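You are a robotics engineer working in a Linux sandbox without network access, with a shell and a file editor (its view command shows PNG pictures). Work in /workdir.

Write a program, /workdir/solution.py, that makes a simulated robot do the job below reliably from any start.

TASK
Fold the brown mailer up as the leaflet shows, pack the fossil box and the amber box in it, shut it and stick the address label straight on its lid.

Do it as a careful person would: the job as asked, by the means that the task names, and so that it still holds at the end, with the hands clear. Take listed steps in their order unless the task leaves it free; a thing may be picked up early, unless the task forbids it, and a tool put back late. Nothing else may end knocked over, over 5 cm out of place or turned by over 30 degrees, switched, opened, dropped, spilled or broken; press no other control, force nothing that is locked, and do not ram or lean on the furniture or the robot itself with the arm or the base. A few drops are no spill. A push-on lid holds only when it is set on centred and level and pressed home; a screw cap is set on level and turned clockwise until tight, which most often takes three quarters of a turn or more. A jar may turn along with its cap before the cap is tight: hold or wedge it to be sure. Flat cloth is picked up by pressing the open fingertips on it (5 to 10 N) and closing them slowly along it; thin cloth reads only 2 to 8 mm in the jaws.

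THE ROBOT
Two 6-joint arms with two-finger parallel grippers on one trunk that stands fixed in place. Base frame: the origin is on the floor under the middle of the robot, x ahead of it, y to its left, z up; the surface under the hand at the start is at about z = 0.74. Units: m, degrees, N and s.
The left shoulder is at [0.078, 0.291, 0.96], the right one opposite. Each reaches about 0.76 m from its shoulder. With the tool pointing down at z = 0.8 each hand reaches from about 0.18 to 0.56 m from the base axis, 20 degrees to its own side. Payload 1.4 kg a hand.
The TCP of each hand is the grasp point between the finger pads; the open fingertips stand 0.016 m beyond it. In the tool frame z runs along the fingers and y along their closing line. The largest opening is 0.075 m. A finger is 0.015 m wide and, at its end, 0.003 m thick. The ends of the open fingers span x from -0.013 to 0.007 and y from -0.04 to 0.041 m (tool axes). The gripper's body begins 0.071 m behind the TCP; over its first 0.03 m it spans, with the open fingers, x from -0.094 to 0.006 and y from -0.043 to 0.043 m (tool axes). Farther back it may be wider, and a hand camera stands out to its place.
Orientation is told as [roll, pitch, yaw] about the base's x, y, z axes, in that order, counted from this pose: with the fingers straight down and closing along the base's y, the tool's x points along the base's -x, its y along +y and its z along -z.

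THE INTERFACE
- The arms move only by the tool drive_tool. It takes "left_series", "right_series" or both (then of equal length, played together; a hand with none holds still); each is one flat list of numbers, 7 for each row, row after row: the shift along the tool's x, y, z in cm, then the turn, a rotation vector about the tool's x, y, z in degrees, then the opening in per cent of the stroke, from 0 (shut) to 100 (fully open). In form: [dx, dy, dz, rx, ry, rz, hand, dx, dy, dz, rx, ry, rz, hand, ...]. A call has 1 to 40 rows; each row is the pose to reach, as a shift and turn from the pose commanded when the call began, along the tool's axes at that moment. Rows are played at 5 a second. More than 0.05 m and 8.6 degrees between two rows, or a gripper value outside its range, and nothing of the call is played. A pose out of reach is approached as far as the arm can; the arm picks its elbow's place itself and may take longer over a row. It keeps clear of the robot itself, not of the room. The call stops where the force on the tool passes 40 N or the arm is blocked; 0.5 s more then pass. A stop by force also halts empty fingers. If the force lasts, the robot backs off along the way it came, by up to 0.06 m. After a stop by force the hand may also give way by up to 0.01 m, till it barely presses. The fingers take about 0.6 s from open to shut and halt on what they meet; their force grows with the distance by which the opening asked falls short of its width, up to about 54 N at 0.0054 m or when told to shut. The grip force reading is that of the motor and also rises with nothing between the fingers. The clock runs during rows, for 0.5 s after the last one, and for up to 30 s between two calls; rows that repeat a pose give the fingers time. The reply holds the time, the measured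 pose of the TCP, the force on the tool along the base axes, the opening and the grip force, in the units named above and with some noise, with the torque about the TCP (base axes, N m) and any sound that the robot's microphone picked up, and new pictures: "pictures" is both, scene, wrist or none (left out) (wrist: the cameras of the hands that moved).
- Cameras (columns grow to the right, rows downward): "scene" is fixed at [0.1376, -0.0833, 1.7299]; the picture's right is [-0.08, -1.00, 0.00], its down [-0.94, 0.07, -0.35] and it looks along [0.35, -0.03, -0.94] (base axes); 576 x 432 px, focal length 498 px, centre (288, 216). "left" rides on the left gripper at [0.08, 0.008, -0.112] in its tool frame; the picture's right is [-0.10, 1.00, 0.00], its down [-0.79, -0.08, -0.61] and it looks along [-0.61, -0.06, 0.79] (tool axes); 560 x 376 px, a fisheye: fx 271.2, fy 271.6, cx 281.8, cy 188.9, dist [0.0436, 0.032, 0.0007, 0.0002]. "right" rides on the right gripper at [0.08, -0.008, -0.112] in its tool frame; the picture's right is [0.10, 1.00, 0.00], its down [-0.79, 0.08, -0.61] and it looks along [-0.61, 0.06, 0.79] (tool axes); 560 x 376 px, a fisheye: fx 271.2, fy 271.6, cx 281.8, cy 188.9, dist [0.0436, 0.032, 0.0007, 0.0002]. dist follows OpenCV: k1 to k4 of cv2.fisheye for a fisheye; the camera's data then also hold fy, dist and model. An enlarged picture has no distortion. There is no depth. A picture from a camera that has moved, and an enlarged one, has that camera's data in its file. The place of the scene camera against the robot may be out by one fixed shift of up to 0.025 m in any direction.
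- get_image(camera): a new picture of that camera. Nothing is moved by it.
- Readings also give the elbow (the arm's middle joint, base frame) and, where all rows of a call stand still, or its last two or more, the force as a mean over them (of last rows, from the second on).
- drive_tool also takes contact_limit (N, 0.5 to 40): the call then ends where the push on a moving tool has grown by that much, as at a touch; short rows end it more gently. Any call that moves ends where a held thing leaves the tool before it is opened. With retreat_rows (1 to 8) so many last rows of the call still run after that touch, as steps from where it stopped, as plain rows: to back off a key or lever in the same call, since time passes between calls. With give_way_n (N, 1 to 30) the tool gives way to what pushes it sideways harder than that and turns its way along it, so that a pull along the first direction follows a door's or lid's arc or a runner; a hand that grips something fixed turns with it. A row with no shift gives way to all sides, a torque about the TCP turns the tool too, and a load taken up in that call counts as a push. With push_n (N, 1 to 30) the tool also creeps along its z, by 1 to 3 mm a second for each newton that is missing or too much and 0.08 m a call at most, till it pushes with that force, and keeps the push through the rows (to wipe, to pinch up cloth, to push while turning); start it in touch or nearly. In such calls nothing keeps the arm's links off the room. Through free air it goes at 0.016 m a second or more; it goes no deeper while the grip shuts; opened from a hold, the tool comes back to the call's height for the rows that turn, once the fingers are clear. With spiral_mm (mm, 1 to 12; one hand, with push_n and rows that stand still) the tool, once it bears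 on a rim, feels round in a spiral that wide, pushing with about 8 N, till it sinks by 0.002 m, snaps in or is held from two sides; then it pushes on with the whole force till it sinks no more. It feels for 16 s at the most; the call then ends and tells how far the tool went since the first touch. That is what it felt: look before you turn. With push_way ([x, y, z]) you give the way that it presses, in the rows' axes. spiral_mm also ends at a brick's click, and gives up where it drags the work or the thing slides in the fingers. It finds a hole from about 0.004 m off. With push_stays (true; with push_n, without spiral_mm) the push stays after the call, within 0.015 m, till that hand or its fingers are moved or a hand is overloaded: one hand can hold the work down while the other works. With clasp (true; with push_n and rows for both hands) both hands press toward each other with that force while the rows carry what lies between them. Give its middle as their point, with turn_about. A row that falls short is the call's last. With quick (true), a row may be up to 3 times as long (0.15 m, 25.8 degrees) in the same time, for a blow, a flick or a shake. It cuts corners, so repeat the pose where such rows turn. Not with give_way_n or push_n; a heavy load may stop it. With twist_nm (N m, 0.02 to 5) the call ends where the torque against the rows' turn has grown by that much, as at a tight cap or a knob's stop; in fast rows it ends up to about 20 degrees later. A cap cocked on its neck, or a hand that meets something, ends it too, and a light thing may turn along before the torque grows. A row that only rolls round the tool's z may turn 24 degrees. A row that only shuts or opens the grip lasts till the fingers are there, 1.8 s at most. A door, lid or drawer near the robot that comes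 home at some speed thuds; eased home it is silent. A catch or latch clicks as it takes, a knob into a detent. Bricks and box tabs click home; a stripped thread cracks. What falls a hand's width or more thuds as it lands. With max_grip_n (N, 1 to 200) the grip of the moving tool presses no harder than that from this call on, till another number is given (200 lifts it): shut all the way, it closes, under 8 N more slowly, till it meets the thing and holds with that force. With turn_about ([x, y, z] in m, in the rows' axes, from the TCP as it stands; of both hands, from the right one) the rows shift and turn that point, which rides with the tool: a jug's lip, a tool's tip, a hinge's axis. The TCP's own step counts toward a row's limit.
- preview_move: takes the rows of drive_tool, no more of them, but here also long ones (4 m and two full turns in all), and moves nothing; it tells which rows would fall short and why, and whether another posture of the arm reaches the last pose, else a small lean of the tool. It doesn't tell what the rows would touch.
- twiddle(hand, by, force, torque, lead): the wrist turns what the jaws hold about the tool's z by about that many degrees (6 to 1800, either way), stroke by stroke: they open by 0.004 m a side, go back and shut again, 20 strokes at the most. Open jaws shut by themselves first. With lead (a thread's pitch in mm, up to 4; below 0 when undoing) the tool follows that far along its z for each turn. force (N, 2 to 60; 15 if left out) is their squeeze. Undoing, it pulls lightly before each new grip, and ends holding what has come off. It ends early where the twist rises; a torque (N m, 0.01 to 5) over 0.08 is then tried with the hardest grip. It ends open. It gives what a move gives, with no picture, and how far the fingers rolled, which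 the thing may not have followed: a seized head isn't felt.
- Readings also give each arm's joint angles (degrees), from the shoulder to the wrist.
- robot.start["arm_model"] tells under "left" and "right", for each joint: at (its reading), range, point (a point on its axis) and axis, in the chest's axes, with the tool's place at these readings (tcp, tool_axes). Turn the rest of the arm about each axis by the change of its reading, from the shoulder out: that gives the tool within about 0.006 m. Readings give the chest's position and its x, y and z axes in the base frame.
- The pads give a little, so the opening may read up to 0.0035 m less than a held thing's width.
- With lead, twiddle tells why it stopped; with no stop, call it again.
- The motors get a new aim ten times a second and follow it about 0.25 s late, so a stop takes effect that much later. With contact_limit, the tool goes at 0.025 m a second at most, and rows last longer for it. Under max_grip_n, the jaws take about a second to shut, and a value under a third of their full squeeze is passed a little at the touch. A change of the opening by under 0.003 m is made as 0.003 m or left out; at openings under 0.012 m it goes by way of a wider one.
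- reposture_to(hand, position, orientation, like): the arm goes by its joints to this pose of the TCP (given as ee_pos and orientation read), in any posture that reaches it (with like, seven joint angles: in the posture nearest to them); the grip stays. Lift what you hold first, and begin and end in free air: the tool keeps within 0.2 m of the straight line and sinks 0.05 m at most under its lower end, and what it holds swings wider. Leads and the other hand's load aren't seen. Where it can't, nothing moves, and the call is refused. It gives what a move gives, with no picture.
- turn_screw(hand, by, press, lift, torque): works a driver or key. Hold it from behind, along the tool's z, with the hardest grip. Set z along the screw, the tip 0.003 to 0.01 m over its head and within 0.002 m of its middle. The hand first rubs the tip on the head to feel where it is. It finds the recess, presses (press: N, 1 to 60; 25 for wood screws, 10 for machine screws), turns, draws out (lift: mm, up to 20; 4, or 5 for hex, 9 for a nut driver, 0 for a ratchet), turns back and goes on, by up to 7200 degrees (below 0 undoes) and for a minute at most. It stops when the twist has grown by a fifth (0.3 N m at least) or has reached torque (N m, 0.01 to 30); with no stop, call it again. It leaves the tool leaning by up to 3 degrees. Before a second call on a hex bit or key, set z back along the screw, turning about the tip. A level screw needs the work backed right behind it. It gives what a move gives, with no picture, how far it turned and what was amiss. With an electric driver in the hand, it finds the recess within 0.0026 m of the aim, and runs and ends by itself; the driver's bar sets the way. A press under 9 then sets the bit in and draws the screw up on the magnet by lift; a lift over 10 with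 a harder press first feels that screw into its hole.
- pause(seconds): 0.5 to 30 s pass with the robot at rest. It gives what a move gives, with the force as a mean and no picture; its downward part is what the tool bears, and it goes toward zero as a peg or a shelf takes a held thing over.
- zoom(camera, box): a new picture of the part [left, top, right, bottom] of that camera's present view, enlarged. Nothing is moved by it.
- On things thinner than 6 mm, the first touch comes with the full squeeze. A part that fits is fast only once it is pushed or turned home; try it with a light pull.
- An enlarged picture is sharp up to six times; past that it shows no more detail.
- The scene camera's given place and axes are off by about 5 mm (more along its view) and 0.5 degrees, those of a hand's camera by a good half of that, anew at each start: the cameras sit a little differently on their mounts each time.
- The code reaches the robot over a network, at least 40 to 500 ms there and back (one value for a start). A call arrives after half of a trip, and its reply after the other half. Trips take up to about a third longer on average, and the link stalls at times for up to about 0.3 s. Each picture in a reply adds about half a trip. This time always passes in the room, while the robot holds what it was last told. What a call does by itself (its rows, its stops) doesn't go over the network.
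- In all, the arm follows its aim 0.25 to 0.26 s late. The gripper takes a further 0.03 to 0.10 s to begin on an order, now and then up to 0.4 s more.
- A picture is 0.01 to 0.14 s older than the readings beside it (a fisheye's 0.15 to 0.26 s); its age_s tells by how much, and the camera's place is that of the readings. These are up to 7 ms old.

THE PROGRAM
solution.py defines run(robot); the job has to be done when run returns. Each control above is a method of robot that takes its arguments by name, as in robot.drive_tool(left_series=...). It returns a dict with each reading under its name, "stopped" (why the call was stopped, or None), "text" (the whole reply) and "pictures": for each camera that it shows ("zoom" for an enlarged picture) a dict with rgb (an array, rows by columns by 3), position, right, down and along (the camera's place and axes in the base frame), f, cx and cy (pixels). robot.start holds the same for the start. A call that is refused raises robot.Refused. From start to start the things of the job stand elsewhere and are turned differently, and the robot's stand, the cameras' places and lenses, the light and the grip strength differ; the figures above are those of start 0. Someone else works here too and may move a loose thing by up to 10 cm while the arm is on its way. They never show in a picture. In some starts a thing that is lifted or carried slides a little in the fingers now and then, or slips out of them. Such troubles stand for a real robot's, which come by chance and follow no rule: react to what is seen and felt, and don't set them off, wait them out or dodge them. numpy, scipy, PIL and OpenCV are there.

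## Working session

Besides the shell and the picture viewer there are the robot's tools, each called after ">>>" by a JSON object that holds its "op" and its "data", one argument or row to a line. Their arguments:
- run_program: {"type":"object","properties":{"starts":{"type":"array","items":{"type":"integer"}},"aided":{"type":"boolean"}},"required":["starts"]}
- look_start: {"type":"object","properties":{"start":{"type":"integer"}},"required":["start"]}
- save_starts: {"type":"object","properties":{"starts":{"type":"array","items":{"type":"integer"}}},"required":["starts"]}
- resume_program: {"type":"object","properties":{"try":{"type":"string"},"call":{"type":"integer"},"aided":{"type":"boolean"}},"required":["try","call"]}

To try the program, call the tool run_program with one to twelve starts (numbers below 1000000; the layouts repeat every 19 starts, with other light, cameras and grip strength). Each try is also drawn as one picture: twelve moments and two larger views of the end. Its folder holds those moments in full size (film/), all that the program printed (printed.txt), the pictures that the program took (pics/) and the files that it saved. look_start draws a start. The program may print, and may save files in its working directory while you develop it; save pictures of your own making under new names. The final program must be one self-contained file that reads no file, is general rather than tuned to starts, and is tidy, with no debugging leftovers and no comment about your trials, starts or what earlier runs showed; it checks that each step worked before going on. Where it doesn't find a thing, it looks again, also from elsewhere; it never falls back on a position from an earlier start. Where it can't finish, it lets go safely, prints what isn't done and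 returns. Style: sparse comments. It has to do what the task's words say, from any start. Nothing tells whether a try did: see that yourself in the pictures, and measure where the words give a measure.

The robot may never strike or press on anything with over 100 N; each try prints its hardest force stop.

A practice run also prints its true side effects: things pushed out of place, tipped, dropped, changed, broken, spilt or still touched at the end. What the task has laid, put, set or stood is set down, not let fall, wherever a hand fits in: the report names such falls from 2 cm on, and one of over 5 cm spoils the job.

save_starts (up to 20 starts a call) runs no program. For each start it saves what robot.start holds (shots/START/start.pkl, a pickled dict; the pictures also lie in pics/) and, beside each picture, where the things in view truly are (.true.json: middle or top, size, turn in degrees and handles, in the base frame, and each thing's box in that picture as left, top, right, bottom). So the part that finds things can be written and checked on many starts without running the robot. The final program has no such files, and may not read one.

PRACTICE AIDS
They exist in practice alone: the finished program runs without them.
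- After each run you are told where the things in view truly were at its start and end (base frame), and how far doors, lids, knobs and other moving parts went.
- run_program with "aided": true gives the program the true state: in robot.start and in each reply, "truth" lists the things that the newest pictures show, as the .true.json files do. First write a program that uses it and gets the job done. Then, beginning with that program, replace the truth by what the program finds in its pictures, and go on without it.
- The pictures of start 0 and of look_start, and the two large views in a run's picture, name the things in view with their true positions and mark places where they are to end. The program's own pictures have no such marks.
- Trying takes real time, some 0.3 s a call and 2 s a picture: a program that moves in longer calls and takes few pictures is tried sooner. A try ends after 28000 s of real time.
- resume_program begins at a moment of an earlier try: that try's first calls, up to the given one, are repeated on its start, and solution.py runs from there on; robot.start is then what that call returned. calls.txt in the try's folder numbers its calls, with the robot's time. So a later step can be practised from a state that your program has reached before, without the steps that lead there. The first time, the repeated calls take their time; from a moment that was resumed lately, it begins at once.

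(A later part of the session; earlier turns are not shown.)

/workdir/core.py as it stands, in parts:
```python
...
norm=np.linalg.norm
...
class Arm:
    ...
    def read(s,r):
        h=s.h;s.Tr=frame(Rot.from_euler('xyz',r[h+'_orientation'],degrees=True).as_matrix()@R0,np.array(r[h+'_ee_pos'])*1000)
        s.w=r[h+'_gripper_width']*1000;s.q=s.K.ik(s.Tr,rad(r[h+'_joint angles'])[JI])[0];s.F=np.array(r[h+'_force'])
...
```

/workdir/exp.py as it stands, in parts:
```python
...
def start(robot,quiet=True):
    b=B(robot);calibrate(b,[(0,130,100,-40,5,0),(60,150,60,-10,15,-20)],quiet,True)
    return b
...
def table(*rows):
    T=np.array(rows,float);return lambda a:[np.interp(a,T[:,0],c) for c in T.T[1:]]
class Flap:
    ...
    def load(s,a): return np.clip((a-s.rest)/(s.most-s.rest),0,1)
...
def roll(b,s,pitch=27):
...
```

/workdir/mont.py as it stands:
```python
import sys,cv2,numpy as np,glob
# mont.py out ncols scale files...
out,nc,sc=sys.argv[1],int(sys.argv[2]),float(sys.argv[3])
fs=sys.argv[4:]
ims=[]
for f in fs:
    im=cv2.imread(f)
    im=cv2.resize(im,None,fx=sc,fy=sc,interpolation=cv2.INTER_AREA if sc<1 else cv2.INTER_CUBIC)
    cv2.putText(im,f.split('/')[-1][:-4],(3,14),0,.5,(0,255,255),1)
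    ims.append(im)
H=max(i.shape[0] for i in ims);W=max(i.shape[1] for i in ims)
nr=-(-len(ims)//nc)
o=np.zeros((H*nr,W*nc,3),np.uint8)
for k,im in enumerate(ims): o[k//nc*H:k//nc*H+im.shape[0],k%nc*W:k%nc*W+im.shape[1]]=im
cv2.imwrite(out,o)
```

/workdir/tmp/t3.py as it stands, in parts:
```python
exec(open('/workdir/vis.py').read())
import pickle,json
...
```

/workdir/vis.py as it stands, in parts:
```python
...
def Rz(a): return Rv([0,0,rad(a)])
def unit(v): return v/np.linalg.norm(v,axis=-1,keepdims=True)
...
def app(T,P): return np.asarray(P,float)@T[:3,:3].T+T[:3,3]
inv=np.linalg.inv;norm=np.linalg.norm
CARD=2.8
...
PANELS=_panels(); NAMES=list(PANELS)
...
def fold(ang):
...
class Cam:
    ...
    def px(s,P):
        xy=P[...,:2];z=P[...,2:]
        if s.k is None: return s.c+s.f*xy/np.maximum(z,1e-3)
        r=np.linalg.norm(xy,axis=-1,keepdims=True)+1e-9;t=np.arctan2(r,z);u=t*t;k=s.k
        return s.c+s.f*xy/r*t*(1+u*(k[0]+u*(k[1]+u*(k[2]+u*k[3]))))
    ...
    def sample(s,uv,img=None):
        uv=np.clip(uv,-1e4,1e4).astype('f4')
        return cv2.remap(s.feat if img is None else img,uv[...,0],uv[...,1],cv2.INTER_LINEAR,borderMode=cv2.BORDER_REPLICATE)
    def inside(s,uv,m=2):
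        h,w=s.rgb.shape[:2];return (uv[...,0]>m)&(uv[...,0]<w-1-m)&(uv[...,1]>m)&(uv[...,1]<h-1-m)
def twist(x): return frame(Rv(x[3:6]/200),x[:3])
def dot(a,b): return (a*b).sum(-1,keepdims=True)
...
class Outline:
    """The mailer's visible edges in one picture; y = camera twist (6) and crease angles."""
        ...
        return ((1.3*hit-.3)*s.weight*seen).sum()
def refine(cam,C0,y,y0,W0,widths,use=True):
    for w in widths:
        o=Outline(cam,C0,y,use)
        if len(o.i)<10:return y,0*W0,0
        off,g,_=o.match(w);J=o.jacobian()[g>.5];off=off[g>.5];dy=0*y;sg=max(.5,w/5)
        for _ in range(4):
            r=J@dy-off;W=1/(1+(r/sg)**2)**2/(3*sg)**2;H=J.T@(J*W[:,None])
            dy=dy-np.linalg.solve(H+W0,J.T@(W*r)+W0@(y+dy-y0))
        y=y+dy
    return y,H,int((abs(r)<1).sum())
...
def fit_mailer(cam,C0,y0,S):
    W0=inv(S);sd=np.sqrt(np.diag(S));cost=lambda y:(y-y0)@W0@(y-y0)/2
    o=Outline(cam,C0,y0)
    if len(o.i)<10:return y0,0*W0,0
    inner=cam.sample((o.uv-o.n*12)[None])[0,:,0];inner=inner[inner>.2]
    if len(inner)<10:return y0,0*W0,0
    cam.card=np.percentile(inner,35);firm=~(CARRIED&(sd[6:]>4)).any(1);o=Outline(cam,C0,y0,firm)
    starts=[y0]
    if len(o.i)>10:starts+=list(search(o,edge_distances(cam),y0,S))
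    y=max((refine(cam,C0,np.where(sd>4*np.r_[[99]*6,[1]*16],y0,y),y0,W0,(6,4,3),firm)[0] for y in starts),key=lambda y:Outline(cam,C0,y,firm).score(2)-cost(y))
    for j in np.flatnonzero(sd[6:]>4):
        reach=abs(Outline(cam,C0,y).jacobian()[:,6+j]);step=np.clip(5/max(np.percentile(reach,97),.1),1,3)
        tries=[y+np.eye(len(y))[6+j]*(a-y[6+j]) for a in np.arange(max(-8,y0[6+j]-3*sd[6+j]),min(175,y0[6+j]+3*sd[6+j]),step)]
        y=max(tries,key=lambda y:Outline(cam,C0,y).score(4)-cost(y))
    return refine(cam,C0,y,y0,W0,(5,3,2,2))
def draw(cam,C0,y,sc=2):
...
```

```bash
cd /workdir; ls runs | tail -5; ls runs/071_start15 runs/071_start15/pics | head -50; cat runs/071_start15/log.txt; ls shots/15 shots/15/pics; cat shots/15/pics/*scene.true.json | head -c 3000; cat dry.py; cat tmp/d.py
```

```text
067_start15
068_start15
069_start15
070_start15
071_start15
runs/071_start15:
calls.txt
ck_u.pkl
film
film.png
fit_367.pkl
log.txt
pics
printed.txt
solution.py

runs/071_start15/pics:
416_zoom.json
416_zoom.png
417_zoom.json
417_zoom.png
418_right.json
418_right.png
419_right.json
419_right.png
420_right.json
420_right.png
421_right.json
421_right.png
422_zoom.json
422_zoom.png
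423_right.json
423_right.png
424_right.json
424_right.png
425_right.json
425_right.png
426_right.json
426_right.png
427_zoom.json
427_zoom.png
look scene 367 n 172 M [381.8 -39.2] [-8.3] ([0.38, -0.04], -8.0) front=89 back=89 lid=91 tuck=88 earFL=90(90) earBL=90 wingL=92 outerL=90(90) topL=82(81) innerL=98(98) earFR=90(90) earBR=90(90) wingR=92(91) outerR=90(90) topR=82(82) innerR=98(97)
 r t 909.2 want [  65.3 -389.8   85. ] err [-1.8 -0.2 -2. ] rot [-0.5  1.2  0.2] F [0.4 0.1 0.4] w 29.4
   t 909.2 [0.38, -0.04, 0.741] -8.0 0 front=89 earBL=90 earFL=90 innerL=98 wingL=92 outerL=90 topL=81 lid=91 tuck=88
 r t 910.5 want [  71.9 -385.3   61. ] err [-1.2 -1.1  0.4] rot [0.  0.1 0.1] F [ 0.7  0.7 -0.5] w 29.4
   t 910.5 [0.38, -0.04, 0.741] -8.0 0 front=89 earBL=90 earFL=90 innerL=98 wingL=92 outerL=90 topL=81 lid=91 tuck=88
 r t 913.2 want [  96.7 -368.4   74. ] err [-2.6 -0.6  2.9] rot [ 0.2  1.2 -0.1] F [ 1.5  1.1 -1.4] w 29.4
   t 913.2 [0.38, -0.04, 0.741] -8.0 0 front=89 earBL=90 earFL=90 innerL=98 wingL=92 outerL=90 topL=81 lid=91 tuck=88
 r t 914.7 want [  96.7 -368.4   75. ] err [4.2 1.5 4.4] rot [ 0.2 -1.9  0.1] F [-1.4 -0.8 -0.4] w 0.0
   t 914.7 [0.38, -0.04, 0.741] -8.0 0 front=89 earBL=90 earFL=90 innerL=98 wingL=92 outerL=90 topL=81 lid=91 tuck=88
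 r t 916.0 want [  98.4 -367.2   90. ] err [0.6 2.3 0. ] rot [ 1.2  0.4 -0.2] F [-0.7 -1.   0.4] w 0.0
   t 916.0 [0.38, -0.04, 0.741] -8.0 0 front=89 earBL=90 earFL=90 innerL=98 wingL=92 outerL=90 topL=81 lid=91 tuck=88
{'name': 'address label', 'centre': [0.456, -0.402, 0.827], 'size': [0.07, 0.075, 0.0], 'yaw': -64.0, 'tilt': 0, 'foot_top_z': [0.815, 0.839]}
 r t 917.3 want [ 103.3 -363.8  110. ] err [0.3 1.3 1.7] rot [ 1.2  0.3 -0.2] F [-0.1 -0.3 -0.3] w 0.0
   t 917.3 [0.38, -0.04, 0.741] -8.0 0 front=89 earBL=90 earFL=90 innerL=98 wingL=92 outerL=90 topL=81 lid=91 tuck=88
{'name': 'address label', 'centre': [0.444, -0.408, 0.815], 'size': [0.07, 0.075, 0.0], 'yaw': -64.0, 'tilt': 0, 'foot_top_z': [0.815, 0.816]}
 r t 918.6 want [ 108.3 -360.5  135. ] err [0.7 1.7 1.7] rot [ 1.3  0.5 -0.2] F [-0.3 -0.5 -0.2] w 0.0
   t 918.6 [0.38, -0.04, 0.741] -8.0 0 front=89 earBL=90 earFL=90 innerL=98 wingL=92 outerL=90 topL=81 lid=91 tuck=88
{'name': 'address label', 'centre': [0.444, -0.408, 0.815], 'size': [0.07, 0.075, 0.0], 'yaw': -64.0, 'tilt': 0, 'foot_top_z': [0.815, 0.816]}
 r t 920.3 want [  98.4 -367.2  175. ] err [0.4 0.1 0.9] rot [0.7 0.  0.2] F [-0.1  0.  -0.2] w 0.0
   t 920.3 [0.38, -0.04, 0.741] -8.0 0 front=89 earBL=90 earFL=90 innerL=98 wingL=92 outerL=90 topL=81 lid=91 tuck=88
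{'name': 'address label', 'centre': [0.444, -0.408, 0.815], 'size': [0.07, 0.075, 0.0], 'yaw': -64.0, 'tilt': 0, 'foot_top_z': [0.815, 0.816]}
CHECKPOINT u call 377
shots/15:
pics
start.pkl

shots/15/pics:
000_left.json
000_left.png
000_left.true.json
000_right.json
000_right.png
000_right.true.json
000_scene.json
000_scene.png
000_scene.true.json
{"time_s": 0.0, "things": [{"name": "brown mailer", "centre": [0.359, -0.015, 0.741], "size": [0.171, 0.108, 0.003], "yaw": -81.0, "tilt": 0, "foot_top_z": [0.74, 0.743], "box": [193, 245, 277, 300]}, {"name": "fossil box", "centre": [0.484, 0.263, 0.753], "size": [0.07, 0.05, 0.017], "yaw": -87.0, "tilt": 0, "foot_top_z": [0.745, 0.762], "box": [102, 192, 132, 216]}, {"name": "brown mailer inside", "top": [0.363, -0.015, 0.743], "size": [0.127, 0.081], "yaw": -81.0}, {"name": "amber box", "centre": [0.388, 0.258, 0.753], "size": [0.066, 0.046, 0.017], "yaw": -87.0, "tilt": 0, "foot_top_z": [0.745, 0.762], "box": [88, 234, 125, 258]}, {"name": "address label", "centre": [0.444, -0.408, 0.815], "size": [0.07, 0.075, 0.0], "yaw": -64.0, "tilt": 0, "foot_top_z": [0.814, 0.816], "box": [408, 211, 457, 256]}, {"name": "brown mailer right front ear", "centre": [0.295, -0.133, 0.741], "handles": [[0.302, -0.151, 0.741]], "moves": "turns", "axis": [-0.99, -0.16, 0.0], "pivot": [0.289, -0.11, 0.741], "now": -0.0, "shut_open": [90.0, 0.0], "box": [278, 292, 303, 320]}, {"name": "brown mailer left inner wall", "centre": [0.33, 0.163, 0.741], "handles": [[0.327, 0.184, 0.741]], "moves": "turns", "axis": [0.99, 0.16, 0.0], "pivot": [0.335, 0.134, 0.741], "now": 0.0, "shut_open": [90.0, 0.0], "box": [133, 253, 162, 302]}, {"name": "brown mailer right outer wall", "centre": [0.378, -0.129, 0.741], "moves": "turns", "axis": [-0.99, -0.16, 0.0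], "pivot": [0.373, -0.1, 0.741], "now": -0.0, "shut_open": [90.0, 0.0], "box": [275, 254, 308, 292]}, {"name": "brown mailer left wall top", "centre": [0.335, 0.131, 0.741], "moves": "turns", "axis": [0.99, 0.16, 0.0], "pivot": [0.336, 0.128, 0.741], "now": 0.0, "shut_open": [90.0, 0.0], "box": [162, 252, 166, 301]}, {"name": "brown mailer right wall top", "centre": [0.383, -0.162, 0.741], "moves": "turns", "axis": [-0.99, -0.16, 0.0], "pivot": [0.382, -0.158, 0.741], "now": 0.0, "shut_open": [90.0, 0.0], "box": [304, 262, 310, 288]}, {"name": "brown mailer left outer wall", "centre": [0.341, 0.099, 0.741], "moves": "turns", "axis": [0.99, 0.16, 0.0], "pivot": [0.345, 0.069, 0.741], "now": -0.0, "shut_open": [90.0, 0.0], "box": [165, 248, 195, 303]}, {"name": "brown mailer front wall", "centre": [0.277, -0.028, 0.741], "moves": "turns", "axis": [-0.16, 0.99, 0.0], "pivot": [0.306, -0.024, 0.741], "now": 0.0, "shut_open": [90.0, 0.0], "box": [196, 293, 280, 329]}, {"name": "brown mailer right inner wall", "centre": [0.388, -0.194, 0.741], "handles": [[0.391, -0.215, 0.741]], "moves": "turns", "axis": [-0.99, -0.16, 0.0], "pivot": [0.383, -0.165, 0.741], "now": 0.0, "shut_open": [90.0, 0.0], "box": [309, 269, 326, 288]}, {"name": "swap tray", "centre": [0.436, 0.26, 0.746], "size": [0.11, 0.21, 0.012], "yaw": -87.0, "tilt": 0, "foot_top_z": [0.74, 0.752], "box": [77, 181, 143, 274]}, {"name": "brown mailer left back ear", "centre": [0.423, 0.103, 0.741], "handles": [[0.417, 0.12, 0.741]], "moves": "turns", "axis": [0.99, 0.16import sys,pickle,json
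src=''.join(open('/workdir/'+f).read() for f in('vis.py','core.py','exp.py','dev.py'))
exec(src);DRY=True
from scipy.ndimage import distance_transform_edt as edt
DIST=[edt(MAP[::4,::4]!=i) for i in range(len(NAMES))]
OUT=np.array([(4,16),(-6,16),(-9,14.4),(-17,5.6),(-28,-10),(-60,-28),(-95,-40),(-95,-55),(4,-55),(4,16)],float)
_o=densify(OUT,4);_g=np.array([(x,z) for x in range(-92,4,8) for z in range(-52,16,8) if cv2.pointPolygonTest(OUT.astype('f4'),(x,z),False)>0])
_f=np.vstack([_o,_g])
def boxpts(x,y,z,st=9):
    G=np.stack(np.meshgrid(*[np.linspace(a,b,int(abs(b-a)/st)+2) for a,b in(x,y,z)]),-1).reshape(-1,3)
    return G[np.any([(G[:,i]==v) for i,r in enumerate((x,y,z)) for v in r],0)]
BODY=np.vstack([boxpts((-94,6),(-43,43),(-101,-71)),boxpts((-94,6),(-43,43),(-71,-55)),boxpts((-80,-8),(-36,36),(-170,-101))])
CAMERA=np.vstack([boxpts((0,75),(-6,6),(-122,-108)),boxpts((72,98),(-22,22),(-128,-100))])
def cloud(g):
    F=np.vstack([np.c_[_f[:,0],s*(g/2+t*(3+(16-_f[:,1])*.3)),_f[:,1]] for s in(1,-1) for t in(0,1)])
    return {'tip':F[F[:,2]>4],'fing':F[F[:,2]<=4],'body':BODY,'cam':CAMERA}
def gaps(Pm,T):
    o={}
    for i,n in enumerate(NAMES):
        q=app(inv(T[n]),Pm);c=np.round(q[:,:2]+[130,225]).astype(int);cc=np.clip(c,0,[424,449])
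        d=DIST[i][cc[:,0],cc[:,1]]+norm(c-cc,axis=1);o[n]=np.hypot(d,np.maximum(abs(q[:,2]-1.4)-1.4,0)).min()
    return o
class Dry(B):
    def __init__(s,k=15,pose=None):
        st=pickle.load(open(f'/workdir/shots/{k}/start.pkl','rb'));st['truth']=json.load(open(f'/workdir/shots/{k}/pics/000_scene.true.json'))
        class R:start=st;n=0;pause=lambda s,**k:0
        B.__init__(s,R());s.log=sys.stdout;s.rec=[];s.on=True
        if pose:s.x[:3]=pose[0],pose[1],rad(pose[2])
        for h,sg in(('left',1),('right',-1)):s.A[h].goal=W(sg,(-30,190,120),(-30,10,0),30).moved(s.M)
    def setang(s,ang):s.expect(1,**ang)
    def zoom(s,*a,**k):pass
    survey=pic=look=tips=locate=angles=measure=zoom
    def tip(s,h):return s.A[h].goal.moved(inv(s.M)).p
    def force(s,h):return s.A[h].goal.moved(inv(s.M)).F
    def go(s,step=30,hold=0,left=None,right=None,**kw):
        fr=sys._getframe(1)
        while fr.f_code.co_name in('mv','go','<lambda>'):fr=fr.f_back
        tag=f'{fr.f_code.co_name}:{fr.f_lineno-OFFSET}'
        for h,t in(('left',left),('right',right)):
            if t is None:continue
            A=s.A[h];best={};qs=[];wx=999;o=s.A['left' if h=='right' else 'right'];lo={}
            other=app(o.goal.T(),np.vstack(list(cloud(o.goal.g).values())))[::5];arm=999
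            for w in t if isinstance(t,list) else[t]:
                wm=w.moved(s.M);c=A.goal.on(wm.side);n=int(max(norm(c.p-wm.p)/12,np.degrees(norm(rv(c.R.T@wm.R)))/8))+1
                for u in np.arange(1,n+1)/n:
                    g=c.to(wm,u);q,ok=A.K.ik(g.T(),A.qt);A.qt=q;qs.append(q)
                    if not ok:best['IK']=-1
                    ang={**s.ang,**getattr(w,'ang',{})}
                    if hasattr(w,'ang') and u<1:continue
                    T=fold(ang)
                    for part,C in cloud(g.g).items():
                        Pw=app(g.T(),C);Pm=app(inv(s.M),Pw)
                        if part!='tip':
                            for k,d in gaps(Pm,T).items():best[part+'-'+k]=min(best.get(part+'-'+k,99),d)
                            arm=min(arm,norm(Pw[::5,None]-other,axis=2).min())
                        k=Pw[:,2]<np.where(abs(Pw[:,1])>200,930,855)
                        if k.any():wx=min(wx,(Pw[k,0]-15*(abs(Pw[k,1])>200)).min())
                        far=abs(Pm[:,1])>225
                        if far.any():lo['out']=min(lo.get('out',999),Pm[far,2].min())
                        if part in('body','cam'):lo['z']=min(lo.get('z',999),Pm[:,2].min())
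                A.goal=wm;s.setang(getattr(w,'ang',{}))
            qs=np.degrees(qs);m=np.minimum(qs-np.degrees(A.K.lim[:,0]),np.degrees(A.K.lim[:,1])-qs).min(0)
            msg={k:round(float(v)) for k,v in best.items() if v<LIMIT}
            if m.min()<6:msg['q%d'%(m.argmin()+1)]=round(m.min())
            if qs[:,2].min()<40:msg['elbow']=round(qs[:,2].min())
            if wx<178:msg['BODY']=round(wx)
            if arm<45:msg['arm']=round(arm)
            if lo.get('out',999)<90:msg['out z']=round(lo['out'])
            if lo['z']<20:msg['low']=round(lo['z'])
            if msg and s.on:print(tag,h[0],w.p,msg)
OFFSET=sum(open('/workdir/'+f).read().count('\n') for f in('vis.py','core.py'));LIMIT=5
exec(open('/workdir/dry.py').read());exec(open('/workdir/tmp/run.py').read())
a=[float(x) for x in sys.argv[1:]];LIMIT=a[0]
def start(r):return Dry(15,(359,-15,9))
def restore(r):
    b=Dry(15,a[1:4]);b.expect(1,**ANG);return b
def relocate(*a):pass
ANG=globals().get('ANG',{})
Arm.here=lambda s:None
main(type("R",(),{})())
```

```bash
cd /workdir; python3 mont.py tmp/a.png 3 .8 runs/071_start15/pics/{417_zoom,418_right,419_right,420_right,421_right,422_zoom}.png; cat tmp/t1.py; python3 - <<'E'
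import json
for k in range(19):
    t=json.load(open(f'/workdir/shots/{k}/pics/000_scene.true.json'))['things']
    print(k,[(x['name'][:8],x['centre'],x['yaw']) for x in t if 'centre' in x and 'mailer ' not in x['name'] and x['name'] not in('fossil box','amber box')])
E
```

```text
exec(open('/workdir/dry.py').read())
b=Dry(15,(395,-20,0));K=b.A['right'].K
def best(K,T):
    o=None
    for q0 in([0,20,90,60,90,0],[0,30,130,-50,90,-90],[0,30,130,-50,90,90],[-30,30,130,-50,150,90],[-30,30,130,-50,150,-90],[30,30,130,-50,30,90],[30,30,130,-50,30,-90]):
        q,ok=K.ik(T,rad(q0))
        if ok:return np.degrees(q)
C=np.vstack(list(cloud(20).values()))
for k in range(22):
    t=json.load(open(f'shots/{k%19}/pics/000_scene.true.json'));t=t['things'] if isinstance(t,dict) else t
    l=[x for x in t if x['name']=='address label'][0];O=frame(Rz(l['yaw']+90),np.array(l['centre'])*1000);o=[]
    if k>18:O=frame(Rz((k-20)*20),[385,-50,803])
    for side in(1,-1):
      for pit in(30,42):
        row=''
        for psi in range(-60,61,15):
            # tool z along u, body side to the left (side=1) or right
            R=Ry(pit)@Rz(psi)@np.c_[[0,-side,0],[0,0,-side],[1,0,0]]
            T=P((-25,0,0),R).moved(O).T();q=best(K,T);Pw=app(T,C);x=Pw[Pw[:,2]<np.where(abs(Pw[:,1])>190,935,870),0].min()
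            m=-1 if q is None else min((q-np.degrees(K.lim[:,0])).min(),(np.degrees(K.lim[:,1])-q).min())
            row+='.' if m<0 else 'b' if x<200 else str(min(9,int(m/3)))
        o.append(row)
    print(k,(O[:2,3]).round(),l['yaw']+90,*o)
0 [('brown ma', [0.432, -0.033, 0.741], -110.0), ('address ', [0.471, -0.367, 0.815], -55.0)]Traceback (most recent call last):
  File "<stdin>", line 4, in <module>
KeyError: 'yaw'
```

View /workdir/tmp/a.png

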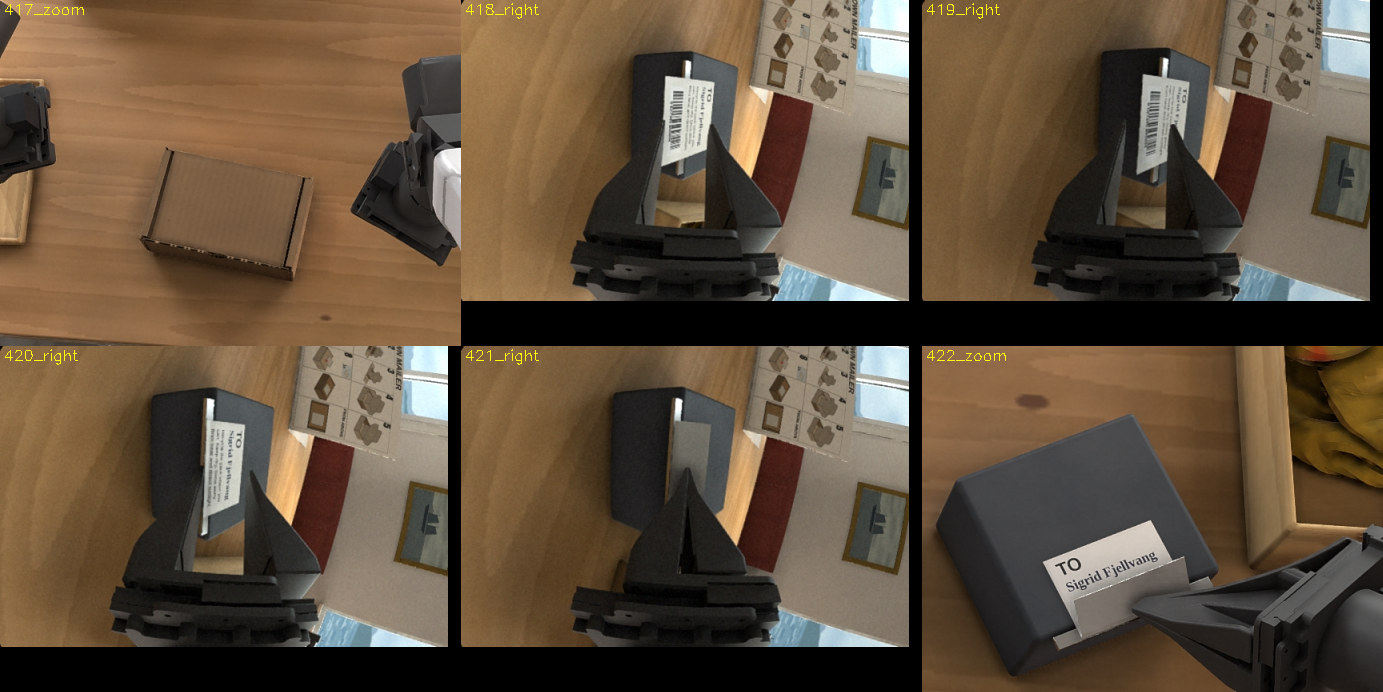

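```bash
cd /workdir; python3 - <<'E'
import cv2,numpy as np
ims=[cv2.imread(f'shots/{k}/pics/000_scene.png') for k in range(19)]
ims=[cv2.putText(cv2.resize(i,None,fx=.66,fy=.66,interpolation=cv2.INTER_AREA),str(k),(5,20),0,.7,(0,255,255),2) for k,i in enumerate(ims)]+[0*cv2.resize(ims[0],None,fx=.66,fy=.66)]
cv2.imwrite('tmp/a.png',np.vstack([np.hstack(ims[i:i+5]) for i in range(0,20,5)]))
E
```

```text
(no output)
```

View /workdir/tmp/a.png

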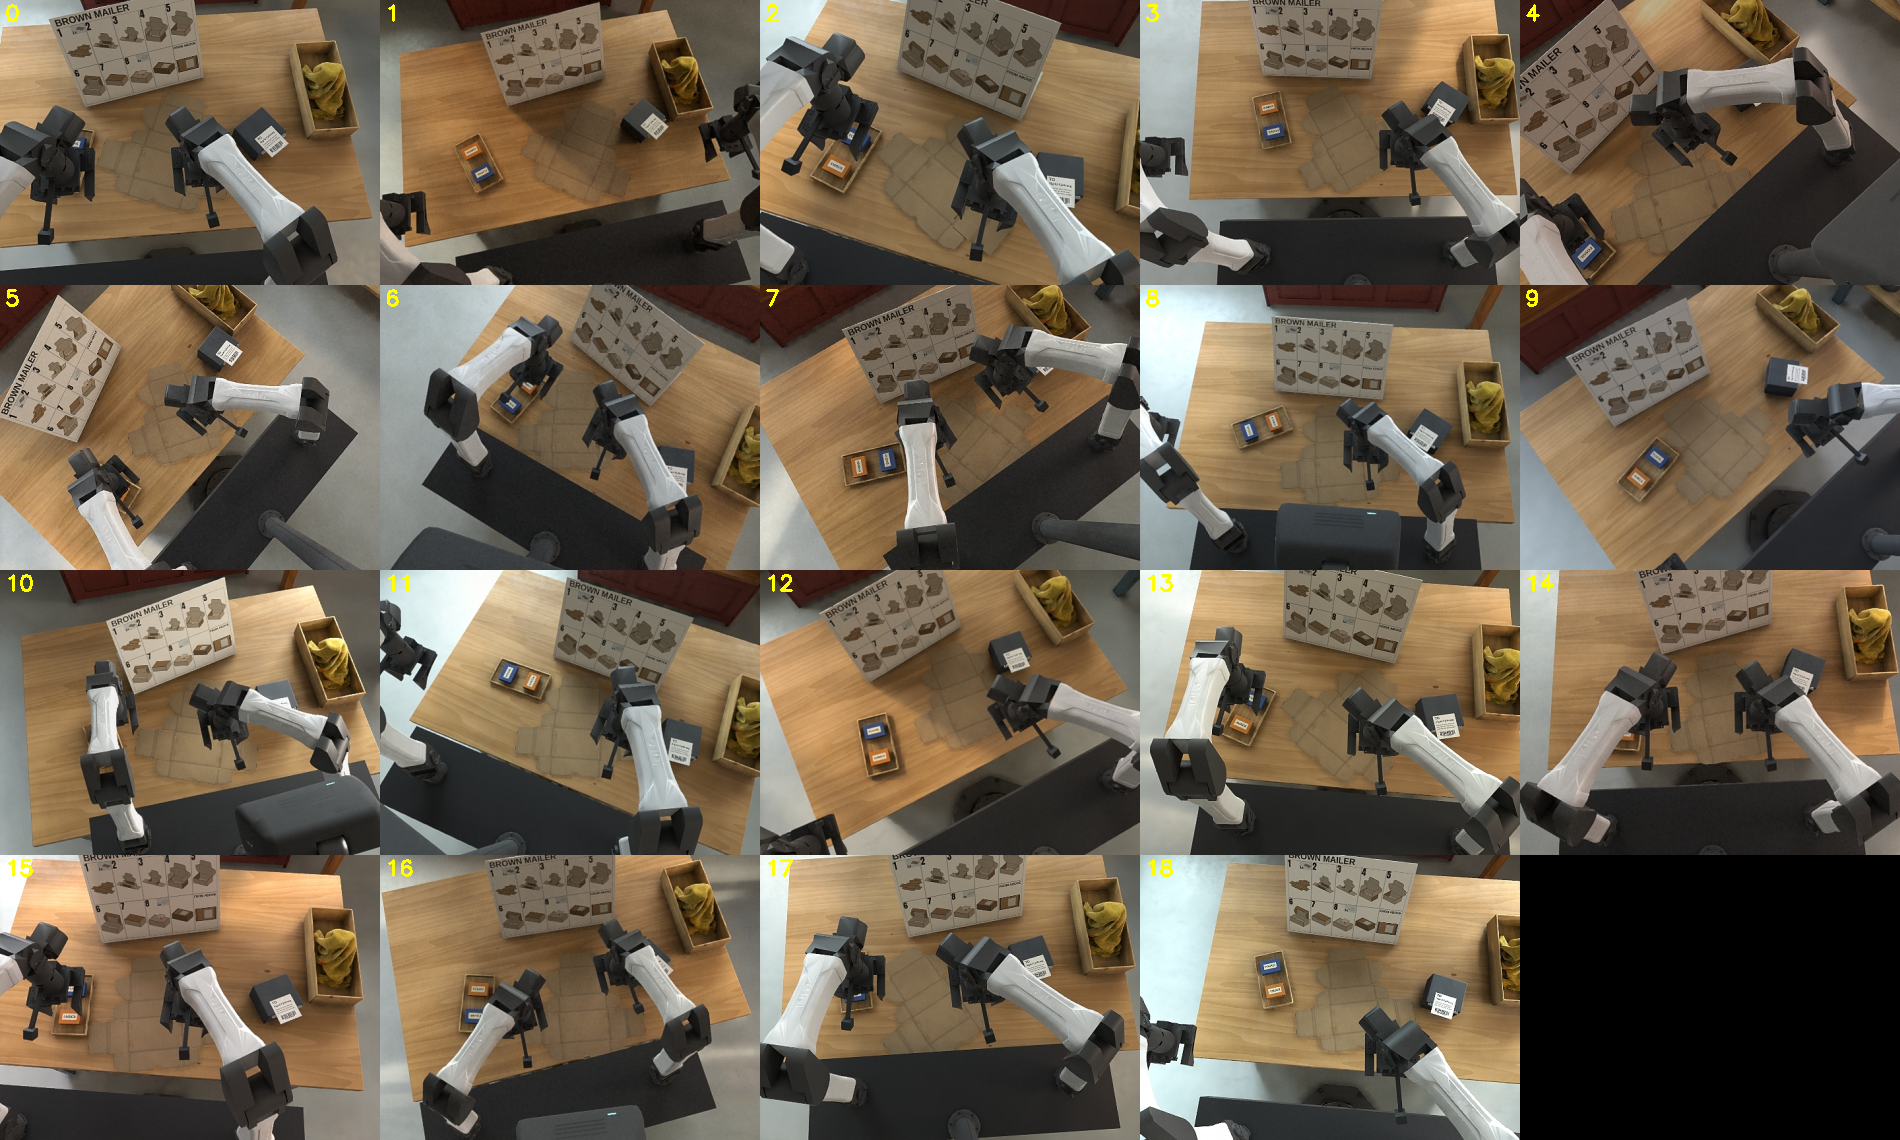

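```bash
cd /workdir; python3 - <<'E'
import json,glob
names={}
for k in range(19):
    T={}
    for f in glob.glob(f'/workdir/shots/{k}/pics/*.true.json'):
        for x in json.load(open(f))['things']:T[x['name']]=x
    for n in T:names[n]=names.get(n,0)+1
    g=lambda n:(*[round(v*1000) for v in T[n]['centre'][:2]],round(T[n].get('yaw',0))) if n in T else None
    print(k,*[g(n) for n in T if not n.startswith('brown mailer ') and n not in('brown mailer','swap tray','address label','fossil box','amber box')],'|',g('brown mailer'),g('swap tray'),g('address label'))
print({n:c for n,c in names.items() if not n.startswith('brown mailer ')})
E
cat tmp/top.py | head -30; cat runs/071_start15/printed.txt; tail -3 runs/071_start15/calls.txt | cut -c1-200
```

```text
0 | (432, -33, -110) None (471, -367, -55)
1 (506, -281, -56) (656, -475, 0) (660, -477, -90) | (402, 4, -125) (480, 363, 109) (468, -306, -56)
2 | (372, 57, -115) (394, 343, -99) (432, -240, -81)
3 | (395, -11, -62) None (524, -320, -125)
4 | (250, 80, -114) (375, 370, 96) (345, -302, -98)
5 | (400, -51, -121) (456, 297, -79) (451, -375, -85)
6 | (313, 94, -62) (354, 363, 81) (344, -268, -69)
7 | (242, -12, -76) None (383, -359, -83)
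8 | (336, -3, -83) None (447, -294, -124)
9 (537, -224, -50) | (462, 128, -85) None (502, -253, -50)
10 | (338, 67, -110) (408, 374, -79) (397, -241, -89)
11 (460, -370, -83) | (329, -50, -71) None (415, -375, -83)
12 | (475, -48, -95) None (549, -262, -97)
13 | (353, 64, -125) (403, 367, -109) (393, -280, -77)
14 | (350, -80, -81) None (481, -313, -114)
15 | (359, -15, -81) (436, 260, -87) (444, -408, -64)
16 | (285, -122, -100) None (399, -413, -62)
17 | (281, 47, -60) (425, 343, 96) (411, -274, -76)
18 | (463, -18, -79) None (510, -305, -104)
{'brown mailer': 19, 'fossil box': 19, 'amber box': 19, 'address label': 19, 'label feeder': 3, 'swap tray': 9, 'yellow t-shirt': 1, 'washing trug': 1}
import sys,pickle,json
sys.path.insert(0,'/workdir')
from vis import *
ims=[]
for k in range(19):
    s=pickle.load(open(f'shots/{k}/start.pkl','rb'));c=Cam(s['pictures']['scene'])
    X,Y=np.meshgrid(np.arange(900,0,-4.),np.arange(560,-560,-4.),indexing='ij')
    im=c.sample(c.px(app(inv(c.T),np.dstack([X,Y,X*0+740]))),c.rgb)[:,:,::-1].copy()
    for x in(200,400,600): cv2.line(im,(0,(900-x)//4),(6,(900-x)//4),(0,0,255),1)
    cv2.circle(im,(140,125),3,(0,0,255),-1);cv2.putText(im,str(k),(4,18),0,.6,(0,255,255),2);ims.append(im)
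ims.append(ims[0]*0)
cv2.imwrite('tmp/a.png',np.vstack([np.hstack(ims[i:i+5]) for i in range(0,20,5)]))
375 918.6 s drive_tool
376 920.3 s drive_tool
377 920.5 s zoom
```

```bash
cd /workdir; python3 tmp/top.py
```

```text
(no output)
```

View /workdir/tmp/a.png

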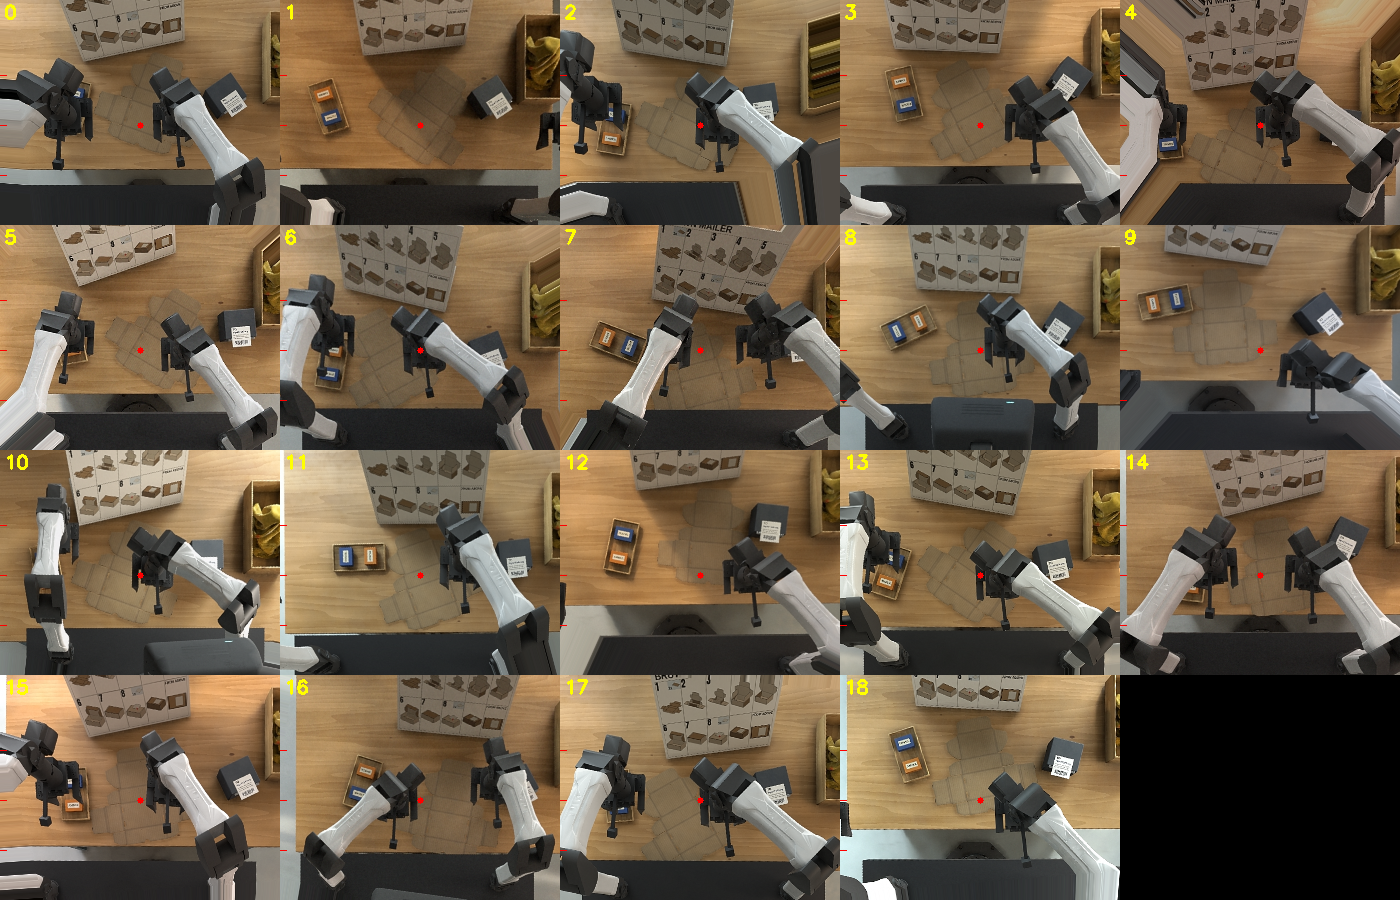

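```bash
cd /workdir; cp vis.py tmp/vis_old.py; cp core.py tmp/core_old.py; cp exp.py tmp/exp_old.py
cat >> vis.py <<'E'
TABLE=740
FOSSIL,AMBER,LABEL='fossil box','amber box','address label'
SIZE={FOSSIL:(70,50,17),AMBER:(66,46,17),LABEL:(75,70,0)};FOOT={FOSSIL:745,AMBER:745,LABEL:815}
def ramp(v,a,b): return np.clip((v-a)/(b-a),0,1)
def rectangle(length,width,x=0): return np.array([(x+a*length/2,b*width/2) for a,b in((-1,-1),(1,-1),(1,1),(-1,1))])
def wood(feat): return np.median(feat[(feat[...,0]>.3)&(feat[...,1]>3.5)],0)
def likeness(feat,name,table):
    tint,light,red=np.moveaxis(feat,-1,0);grey=ramp(tint,table[0]*.75,table[0]*.45)
    if name==FOSSIL:return ramp(tint,-.08,-.3)*ramp(light,table[1]-1.6,table[1]-1.2)
    if name==AMBER:return ramp(red,table[2]+.05,table[2]+.17)*ramp(tint,table[0],table[0]+.2)
    return grey*(2*ramp(light,table[1]-.5,table[1]+.1)-1)
class Block:
    """The silhouette of a box or the label in one picture; y = camera twist."""
    def __init__(s,cam,C0,y,name):
        C=twist(y)@C0;length,width,height=SIZE[name];s.cam=cam
        corners=app(C,[(*p,z) for p in rectangle(length,width) for z in(0,height)])
        hull=corners[cv2.convexHull((corners[:,:2]/np.maximum(corners[:,2:],1)).astype('f4'),returnPoints=False)[:,0]];Pc,t=[],[]
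        for a,b in zip(hull,np.roll(hull,-1,0)):
            k=int(norm(cam.px(a)-cam.px(b))/4);Pc+=[a+(b-a)*(j+1)/(k+1) for j in range(k)];t+=[unit(b-a)]*k
        Pc,t=np.reshape(Pc,(-1,3)),np.reshape(t,(-1,3));s.i=np.flatnonzero(cam.inside(cam.px(Pc),6));s.Pc=Pc[s.i];s.uv=cam.px(s.Pc)
        s.t=unit(cam.px(s.Pc+t[s.i]*.5)-s.uv);s.n=s.t[:,::-1]*[1,-1];s.n*=np.sign(dot(s.n,s.uv-cam.px(corners.mean(0))))
    def jacobian(s):
        G=np.hstack([dot(s.cam.px(s.Pc+e*.01)-s.uv,s.n)/.01 for e in np.eye(3)]);return np.hstack([G,np.cross(s.Pc,G)/200])
    def step(s,uv,w): return s.cam.sample(uv-s.n*w,s.cam.like)-s.cam.sample(uv+s.n*w,s.cam.like)
    def match(s,w):
        d=np.arange(-w,w+.1,.5);line=s.uv+s.n*d[:,None,None];g=np.mean([s.step(line+s.t*a,k) for a in(-1.5,0,1.5) for k in(1,2)],0)
        k=(g*np.exp(-.3*(d[:,None]/w)**2)).argmax(0);r=np.arange(len(k));m=np.clip(k,1,len(d)-2);a,b,c=g[m-1,r],g[m,r],g[m+1,r]
        return d[m]+.5*np.clip(.5*(a-c)/np.minimum(a-2*b+c,-1e-6),-1,1),2*b*(k==m),None
def fit_thing(cam,C0,y0,S,name):
    cam.like=likeness(cam.feat,name,wood(cam.feat)).astype('f4');outline=lambda y:Block(cam,C0,y,name);o=outline(y0)
    if len(o.i)<10:return y0,0*S,0
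    centre=C0[:3,3];J=np.array([cam.px(app(twist(e*.01),centre))-cam.px(centre) for e in np.eye(6)]).T/.01;V=J@S@J.T
    g=np.linspace(-3.5,3.5,45);Z=np.stack(np.meshgrid(g,g),-1).reshape(-1,2);shift=Z@np.linalg.cholesky(V).T
    score=np.mean([o.step(o.uv+shift[:,None],k) for k in(2,4,7)],(0,2))-.01*(Z*Z).sum(1)
    return refine(outline,y0+S@J.T@np.linalg.solve(V,shift[score.argmax()]),y0,inv(S),(9,6,4,3,2))
CELL=3
GRID=np.stack(np.meshgrid(np.arange(0,850,CELL),np.arange(-620,620,CELL),indexing='ij'),-1)
def top_view(cam,C,z):
    uv=cam.px(app(inv(C),np.dstack([GRID,GRID[...,0]*0+z])));return cam.sample(uv),cam.inside(uv)
def paint(polygons,yaw,half):
    mask=np.zeros((2*half+1,2*half+1),'u1')
    for p in polygons:cv2.fillPoly(mask,[np.round((np.array(p)@Rz(yaw)[:2,:2].T/CELL+half)[:,::-1]*16).astype('i4')],1,shift=4)
    return mask
def best_match(image,template,yaws,allowed):
    """Score, x, y and yaw at which the image is highest on the template's first mask and lowest on its second."""
    found=[]
    for yaw in yaws:
        on,off=template(yaw);score=cv2.filter2D(image.astype('f4'),-1,on/on.sum()-off/off.sum(),borderType=cv2.BORDER_CONSTANT)*allowed
        found.append((score.max(),*GRID.reshape(-1,2)[score.argmax()],yaw))
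    return max(found)
def grown(mask,k): return cv2.dilate(mask,cv2.getStructuringElement(cv2.MORPH_ELLIPSE,(2*k+1,2*k+1)))
def spot_mailer(cam,C,ang={},allowed=1):
    top,seen=top_view(cam,C,TABLE+CARD);table=wood(top[seen]);tint=top[...,0];known=seen&(tint>table[0]*.45)&(tint<table[0]+.3)
    blur=lambda v:cv2.GaussianBlur(v.astype('f4'),(0,0),15);image=np.tanh((blur(tint*known)/(blur(known)+1e-3)-tint)/.06)*known
    T=fold(ang);flat=[app(T[n],[(*p,0) for p in PANELS[n][3]])[:,:2] for n in NAMES if T[n][2,2]>.9 and T[n][2,3]<40]
    def template(yaw):mask=paint(flat,yaw,98);return mask&grown(1-mask,5),grown(mask,5)-mask
    return best_match(image,template,range(-60,61,3),allowed)
def spot_thing(cam,C,name,allowed=1):
    length,width,height=SIZE[name];top,seen=top_view(cam,C,FOOT[name]+height*.7);image=likeness(top,name,wood(top[seen]))*seen
    def template(yaw):
        mask=paint([rectangle(length,width)],yaw,45)
        if name==LABEL:return mask,paint([rectangle(105,105,45)],yaw,45)&(1-mask)
        return mask&grown(1-mask,4),grown(mask,5)-mask
    return best_match(image,template,range(-90,90,5),allowed)
E
python3 - <<'E'
s=open('/workdir/vis.py').read()
s=s.replace('''def refine(cam,C0,y,y0,W0,widths,use=True):
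    for w in widths:
        o=Outline(cam,C0,y,use)''','''def refine(outline,y,y0,W0,widths):
    for w in widths:
        o=outline(y)''')
s=s.replace("refine(cam,C0,np.where(sd>4*np.r_[[99]*6,[1]*16],y0,y),y0,W0,(6,4,3),firm)","refine(lambda y:Outline(cam,C0,y,firm),np.where(sd>4*np.r_[[99]*6,[1]*16],y0,y),y0,W0,(6,4,3))")
s=s.replace("return refine(cam,C0,y,y0,W0,(5,3,2,2))","return refine(lambda y:Outline(cam,C0,y),y,y0,W0,(5,3,2,2))")
open('/workdir/vis.py','w').write(s)
E
cat > tmp/sp.py <<'E'
import sys,pickle,json,time,glob
sys.path.insert(0,'/workdir')
from vis import *
for k in range(19):
    s=pickle.load(open(f'shots/{k}/start.pkl','rb'));c=Cam(s['pictures']['scene']);T={}
    for f in glob.glob(f'/workdir/shots/{k}/pics/*.true.json'):
        for x in json.load(open(f))['things']:T[x['name']]=x
    o=[];t0=time.time()
    for n in('brown mailer',FOSSIL,AMBER,LABEL):
        r=spot_mailer(c,c.T) if n[0]=='b' else spot_thing(c,c.T,n);t=T[n]
        o.append('%.2f(%4.0f %4.0f %3.0f)'%(r[0],r[1]-t['centre'][0]*1000,r[2]-t['centre'][1]*1000,(r[3]-t['yaw']-90*(n in('brown mailer',LABEL))+90)%180-90))
    print(k,*o,round(time.time()-t0,1))
E
python3 tmp/sp.py
```

```text
0 0.92(  -9    4   2) 0.33(  -7    4   8) 0.36( 375 -824  13) 1.76(  -9   14   5) 1.2
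1 1.10(  -6   15  -1) 0.73(  -5    4  -4) 0.68(  -6    3  -4) 1.54(-204 -224 -44) 1.2
2 0.96(  -6    1   1) 0.49(  -6   -5   4) 0.71(  -7    1  -6) 1.70(-351  616  81) 1.2
3 1.09(   7    9  -1) 0.88(   3    8   2) 0.76(   5    8   2) 1.84(-458  702 -25) 1.2
4 0.65( -10    2   0) 0.87(  -7    2  -1) 0.47( 246 -837 -56) 1.64(  87  153 -87) 1.2
5 0.90(  -7   -8   1) 0.00(  40 -665   4) 0.37( 131 -880  79) 1.70( -31  694 -75) 1.2
6 0.63(  -4   -9  -1) 0.68(  -4  -13   4) 0.44(  -9  -18  -6) 1.83(-257  617  69) 1.2
7 0.64(  -5    1   1) 0.84(  -3   -4   6) 0.65(  -4   -6   6) 1.60(-311  -30  33) 1.3
8 0.73(   3   -2  -1) 0.83(  -5   -7   5) 0.72(  -6   -7   0) 1.75(  -3    4  -1) 1.2
9 1.24(  -3   11   1) 0.89(  -4    8  -1) 0.77(  -1   10   4) 1.72(-292   38 -40) 1.3
10 1.07(  10   -3  -1) 0.05(-341 -730  -6) 0.53( 107 -919  79) 1.70(-271  557  89) 1.2
11 0.80( -11    6  -1) 0.91( -13    2  -1) 0.61( -12    2   4) 1.84(  -7    7   3) 1.2
12 1.00(   2    7   2) 0.83(  -1    7   2) 0.70(   0    7  -3) 1.79(   3   14   2) 1.1
13 1.04(  13   -6  -1) 0.40(  11  -12   4) 0.78(  12   -9  -1) 1.87(-291  623  77) 1.2
14 0.69(  13    0   0) 0.00(-437 -889   2) 0.52( 475 -877 -83) 1.74( -79  563 -56) 1.3
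15 0.79( -11    1   0) 0.31( -16   -1   2) 0.70( -13    4  -3) 1.60( -15   10  -1) 1.3
16 0.68(   9   15  -2) 0.56(  10    8   2) 0.74(   8    6   2) 1.74(  48   81  57) 1.2
17 0.61(  -8  -13   0) 0.31(  -8  -16  -1) 0.42( 235 -878  -6) 1.90(-342  623  61) 1.3
18 1.04(   2   -2   1) 0.89(  -1   -6  -3) 0.74(   0   -4  -3) 1.56(-204   57  64) 1.3
```

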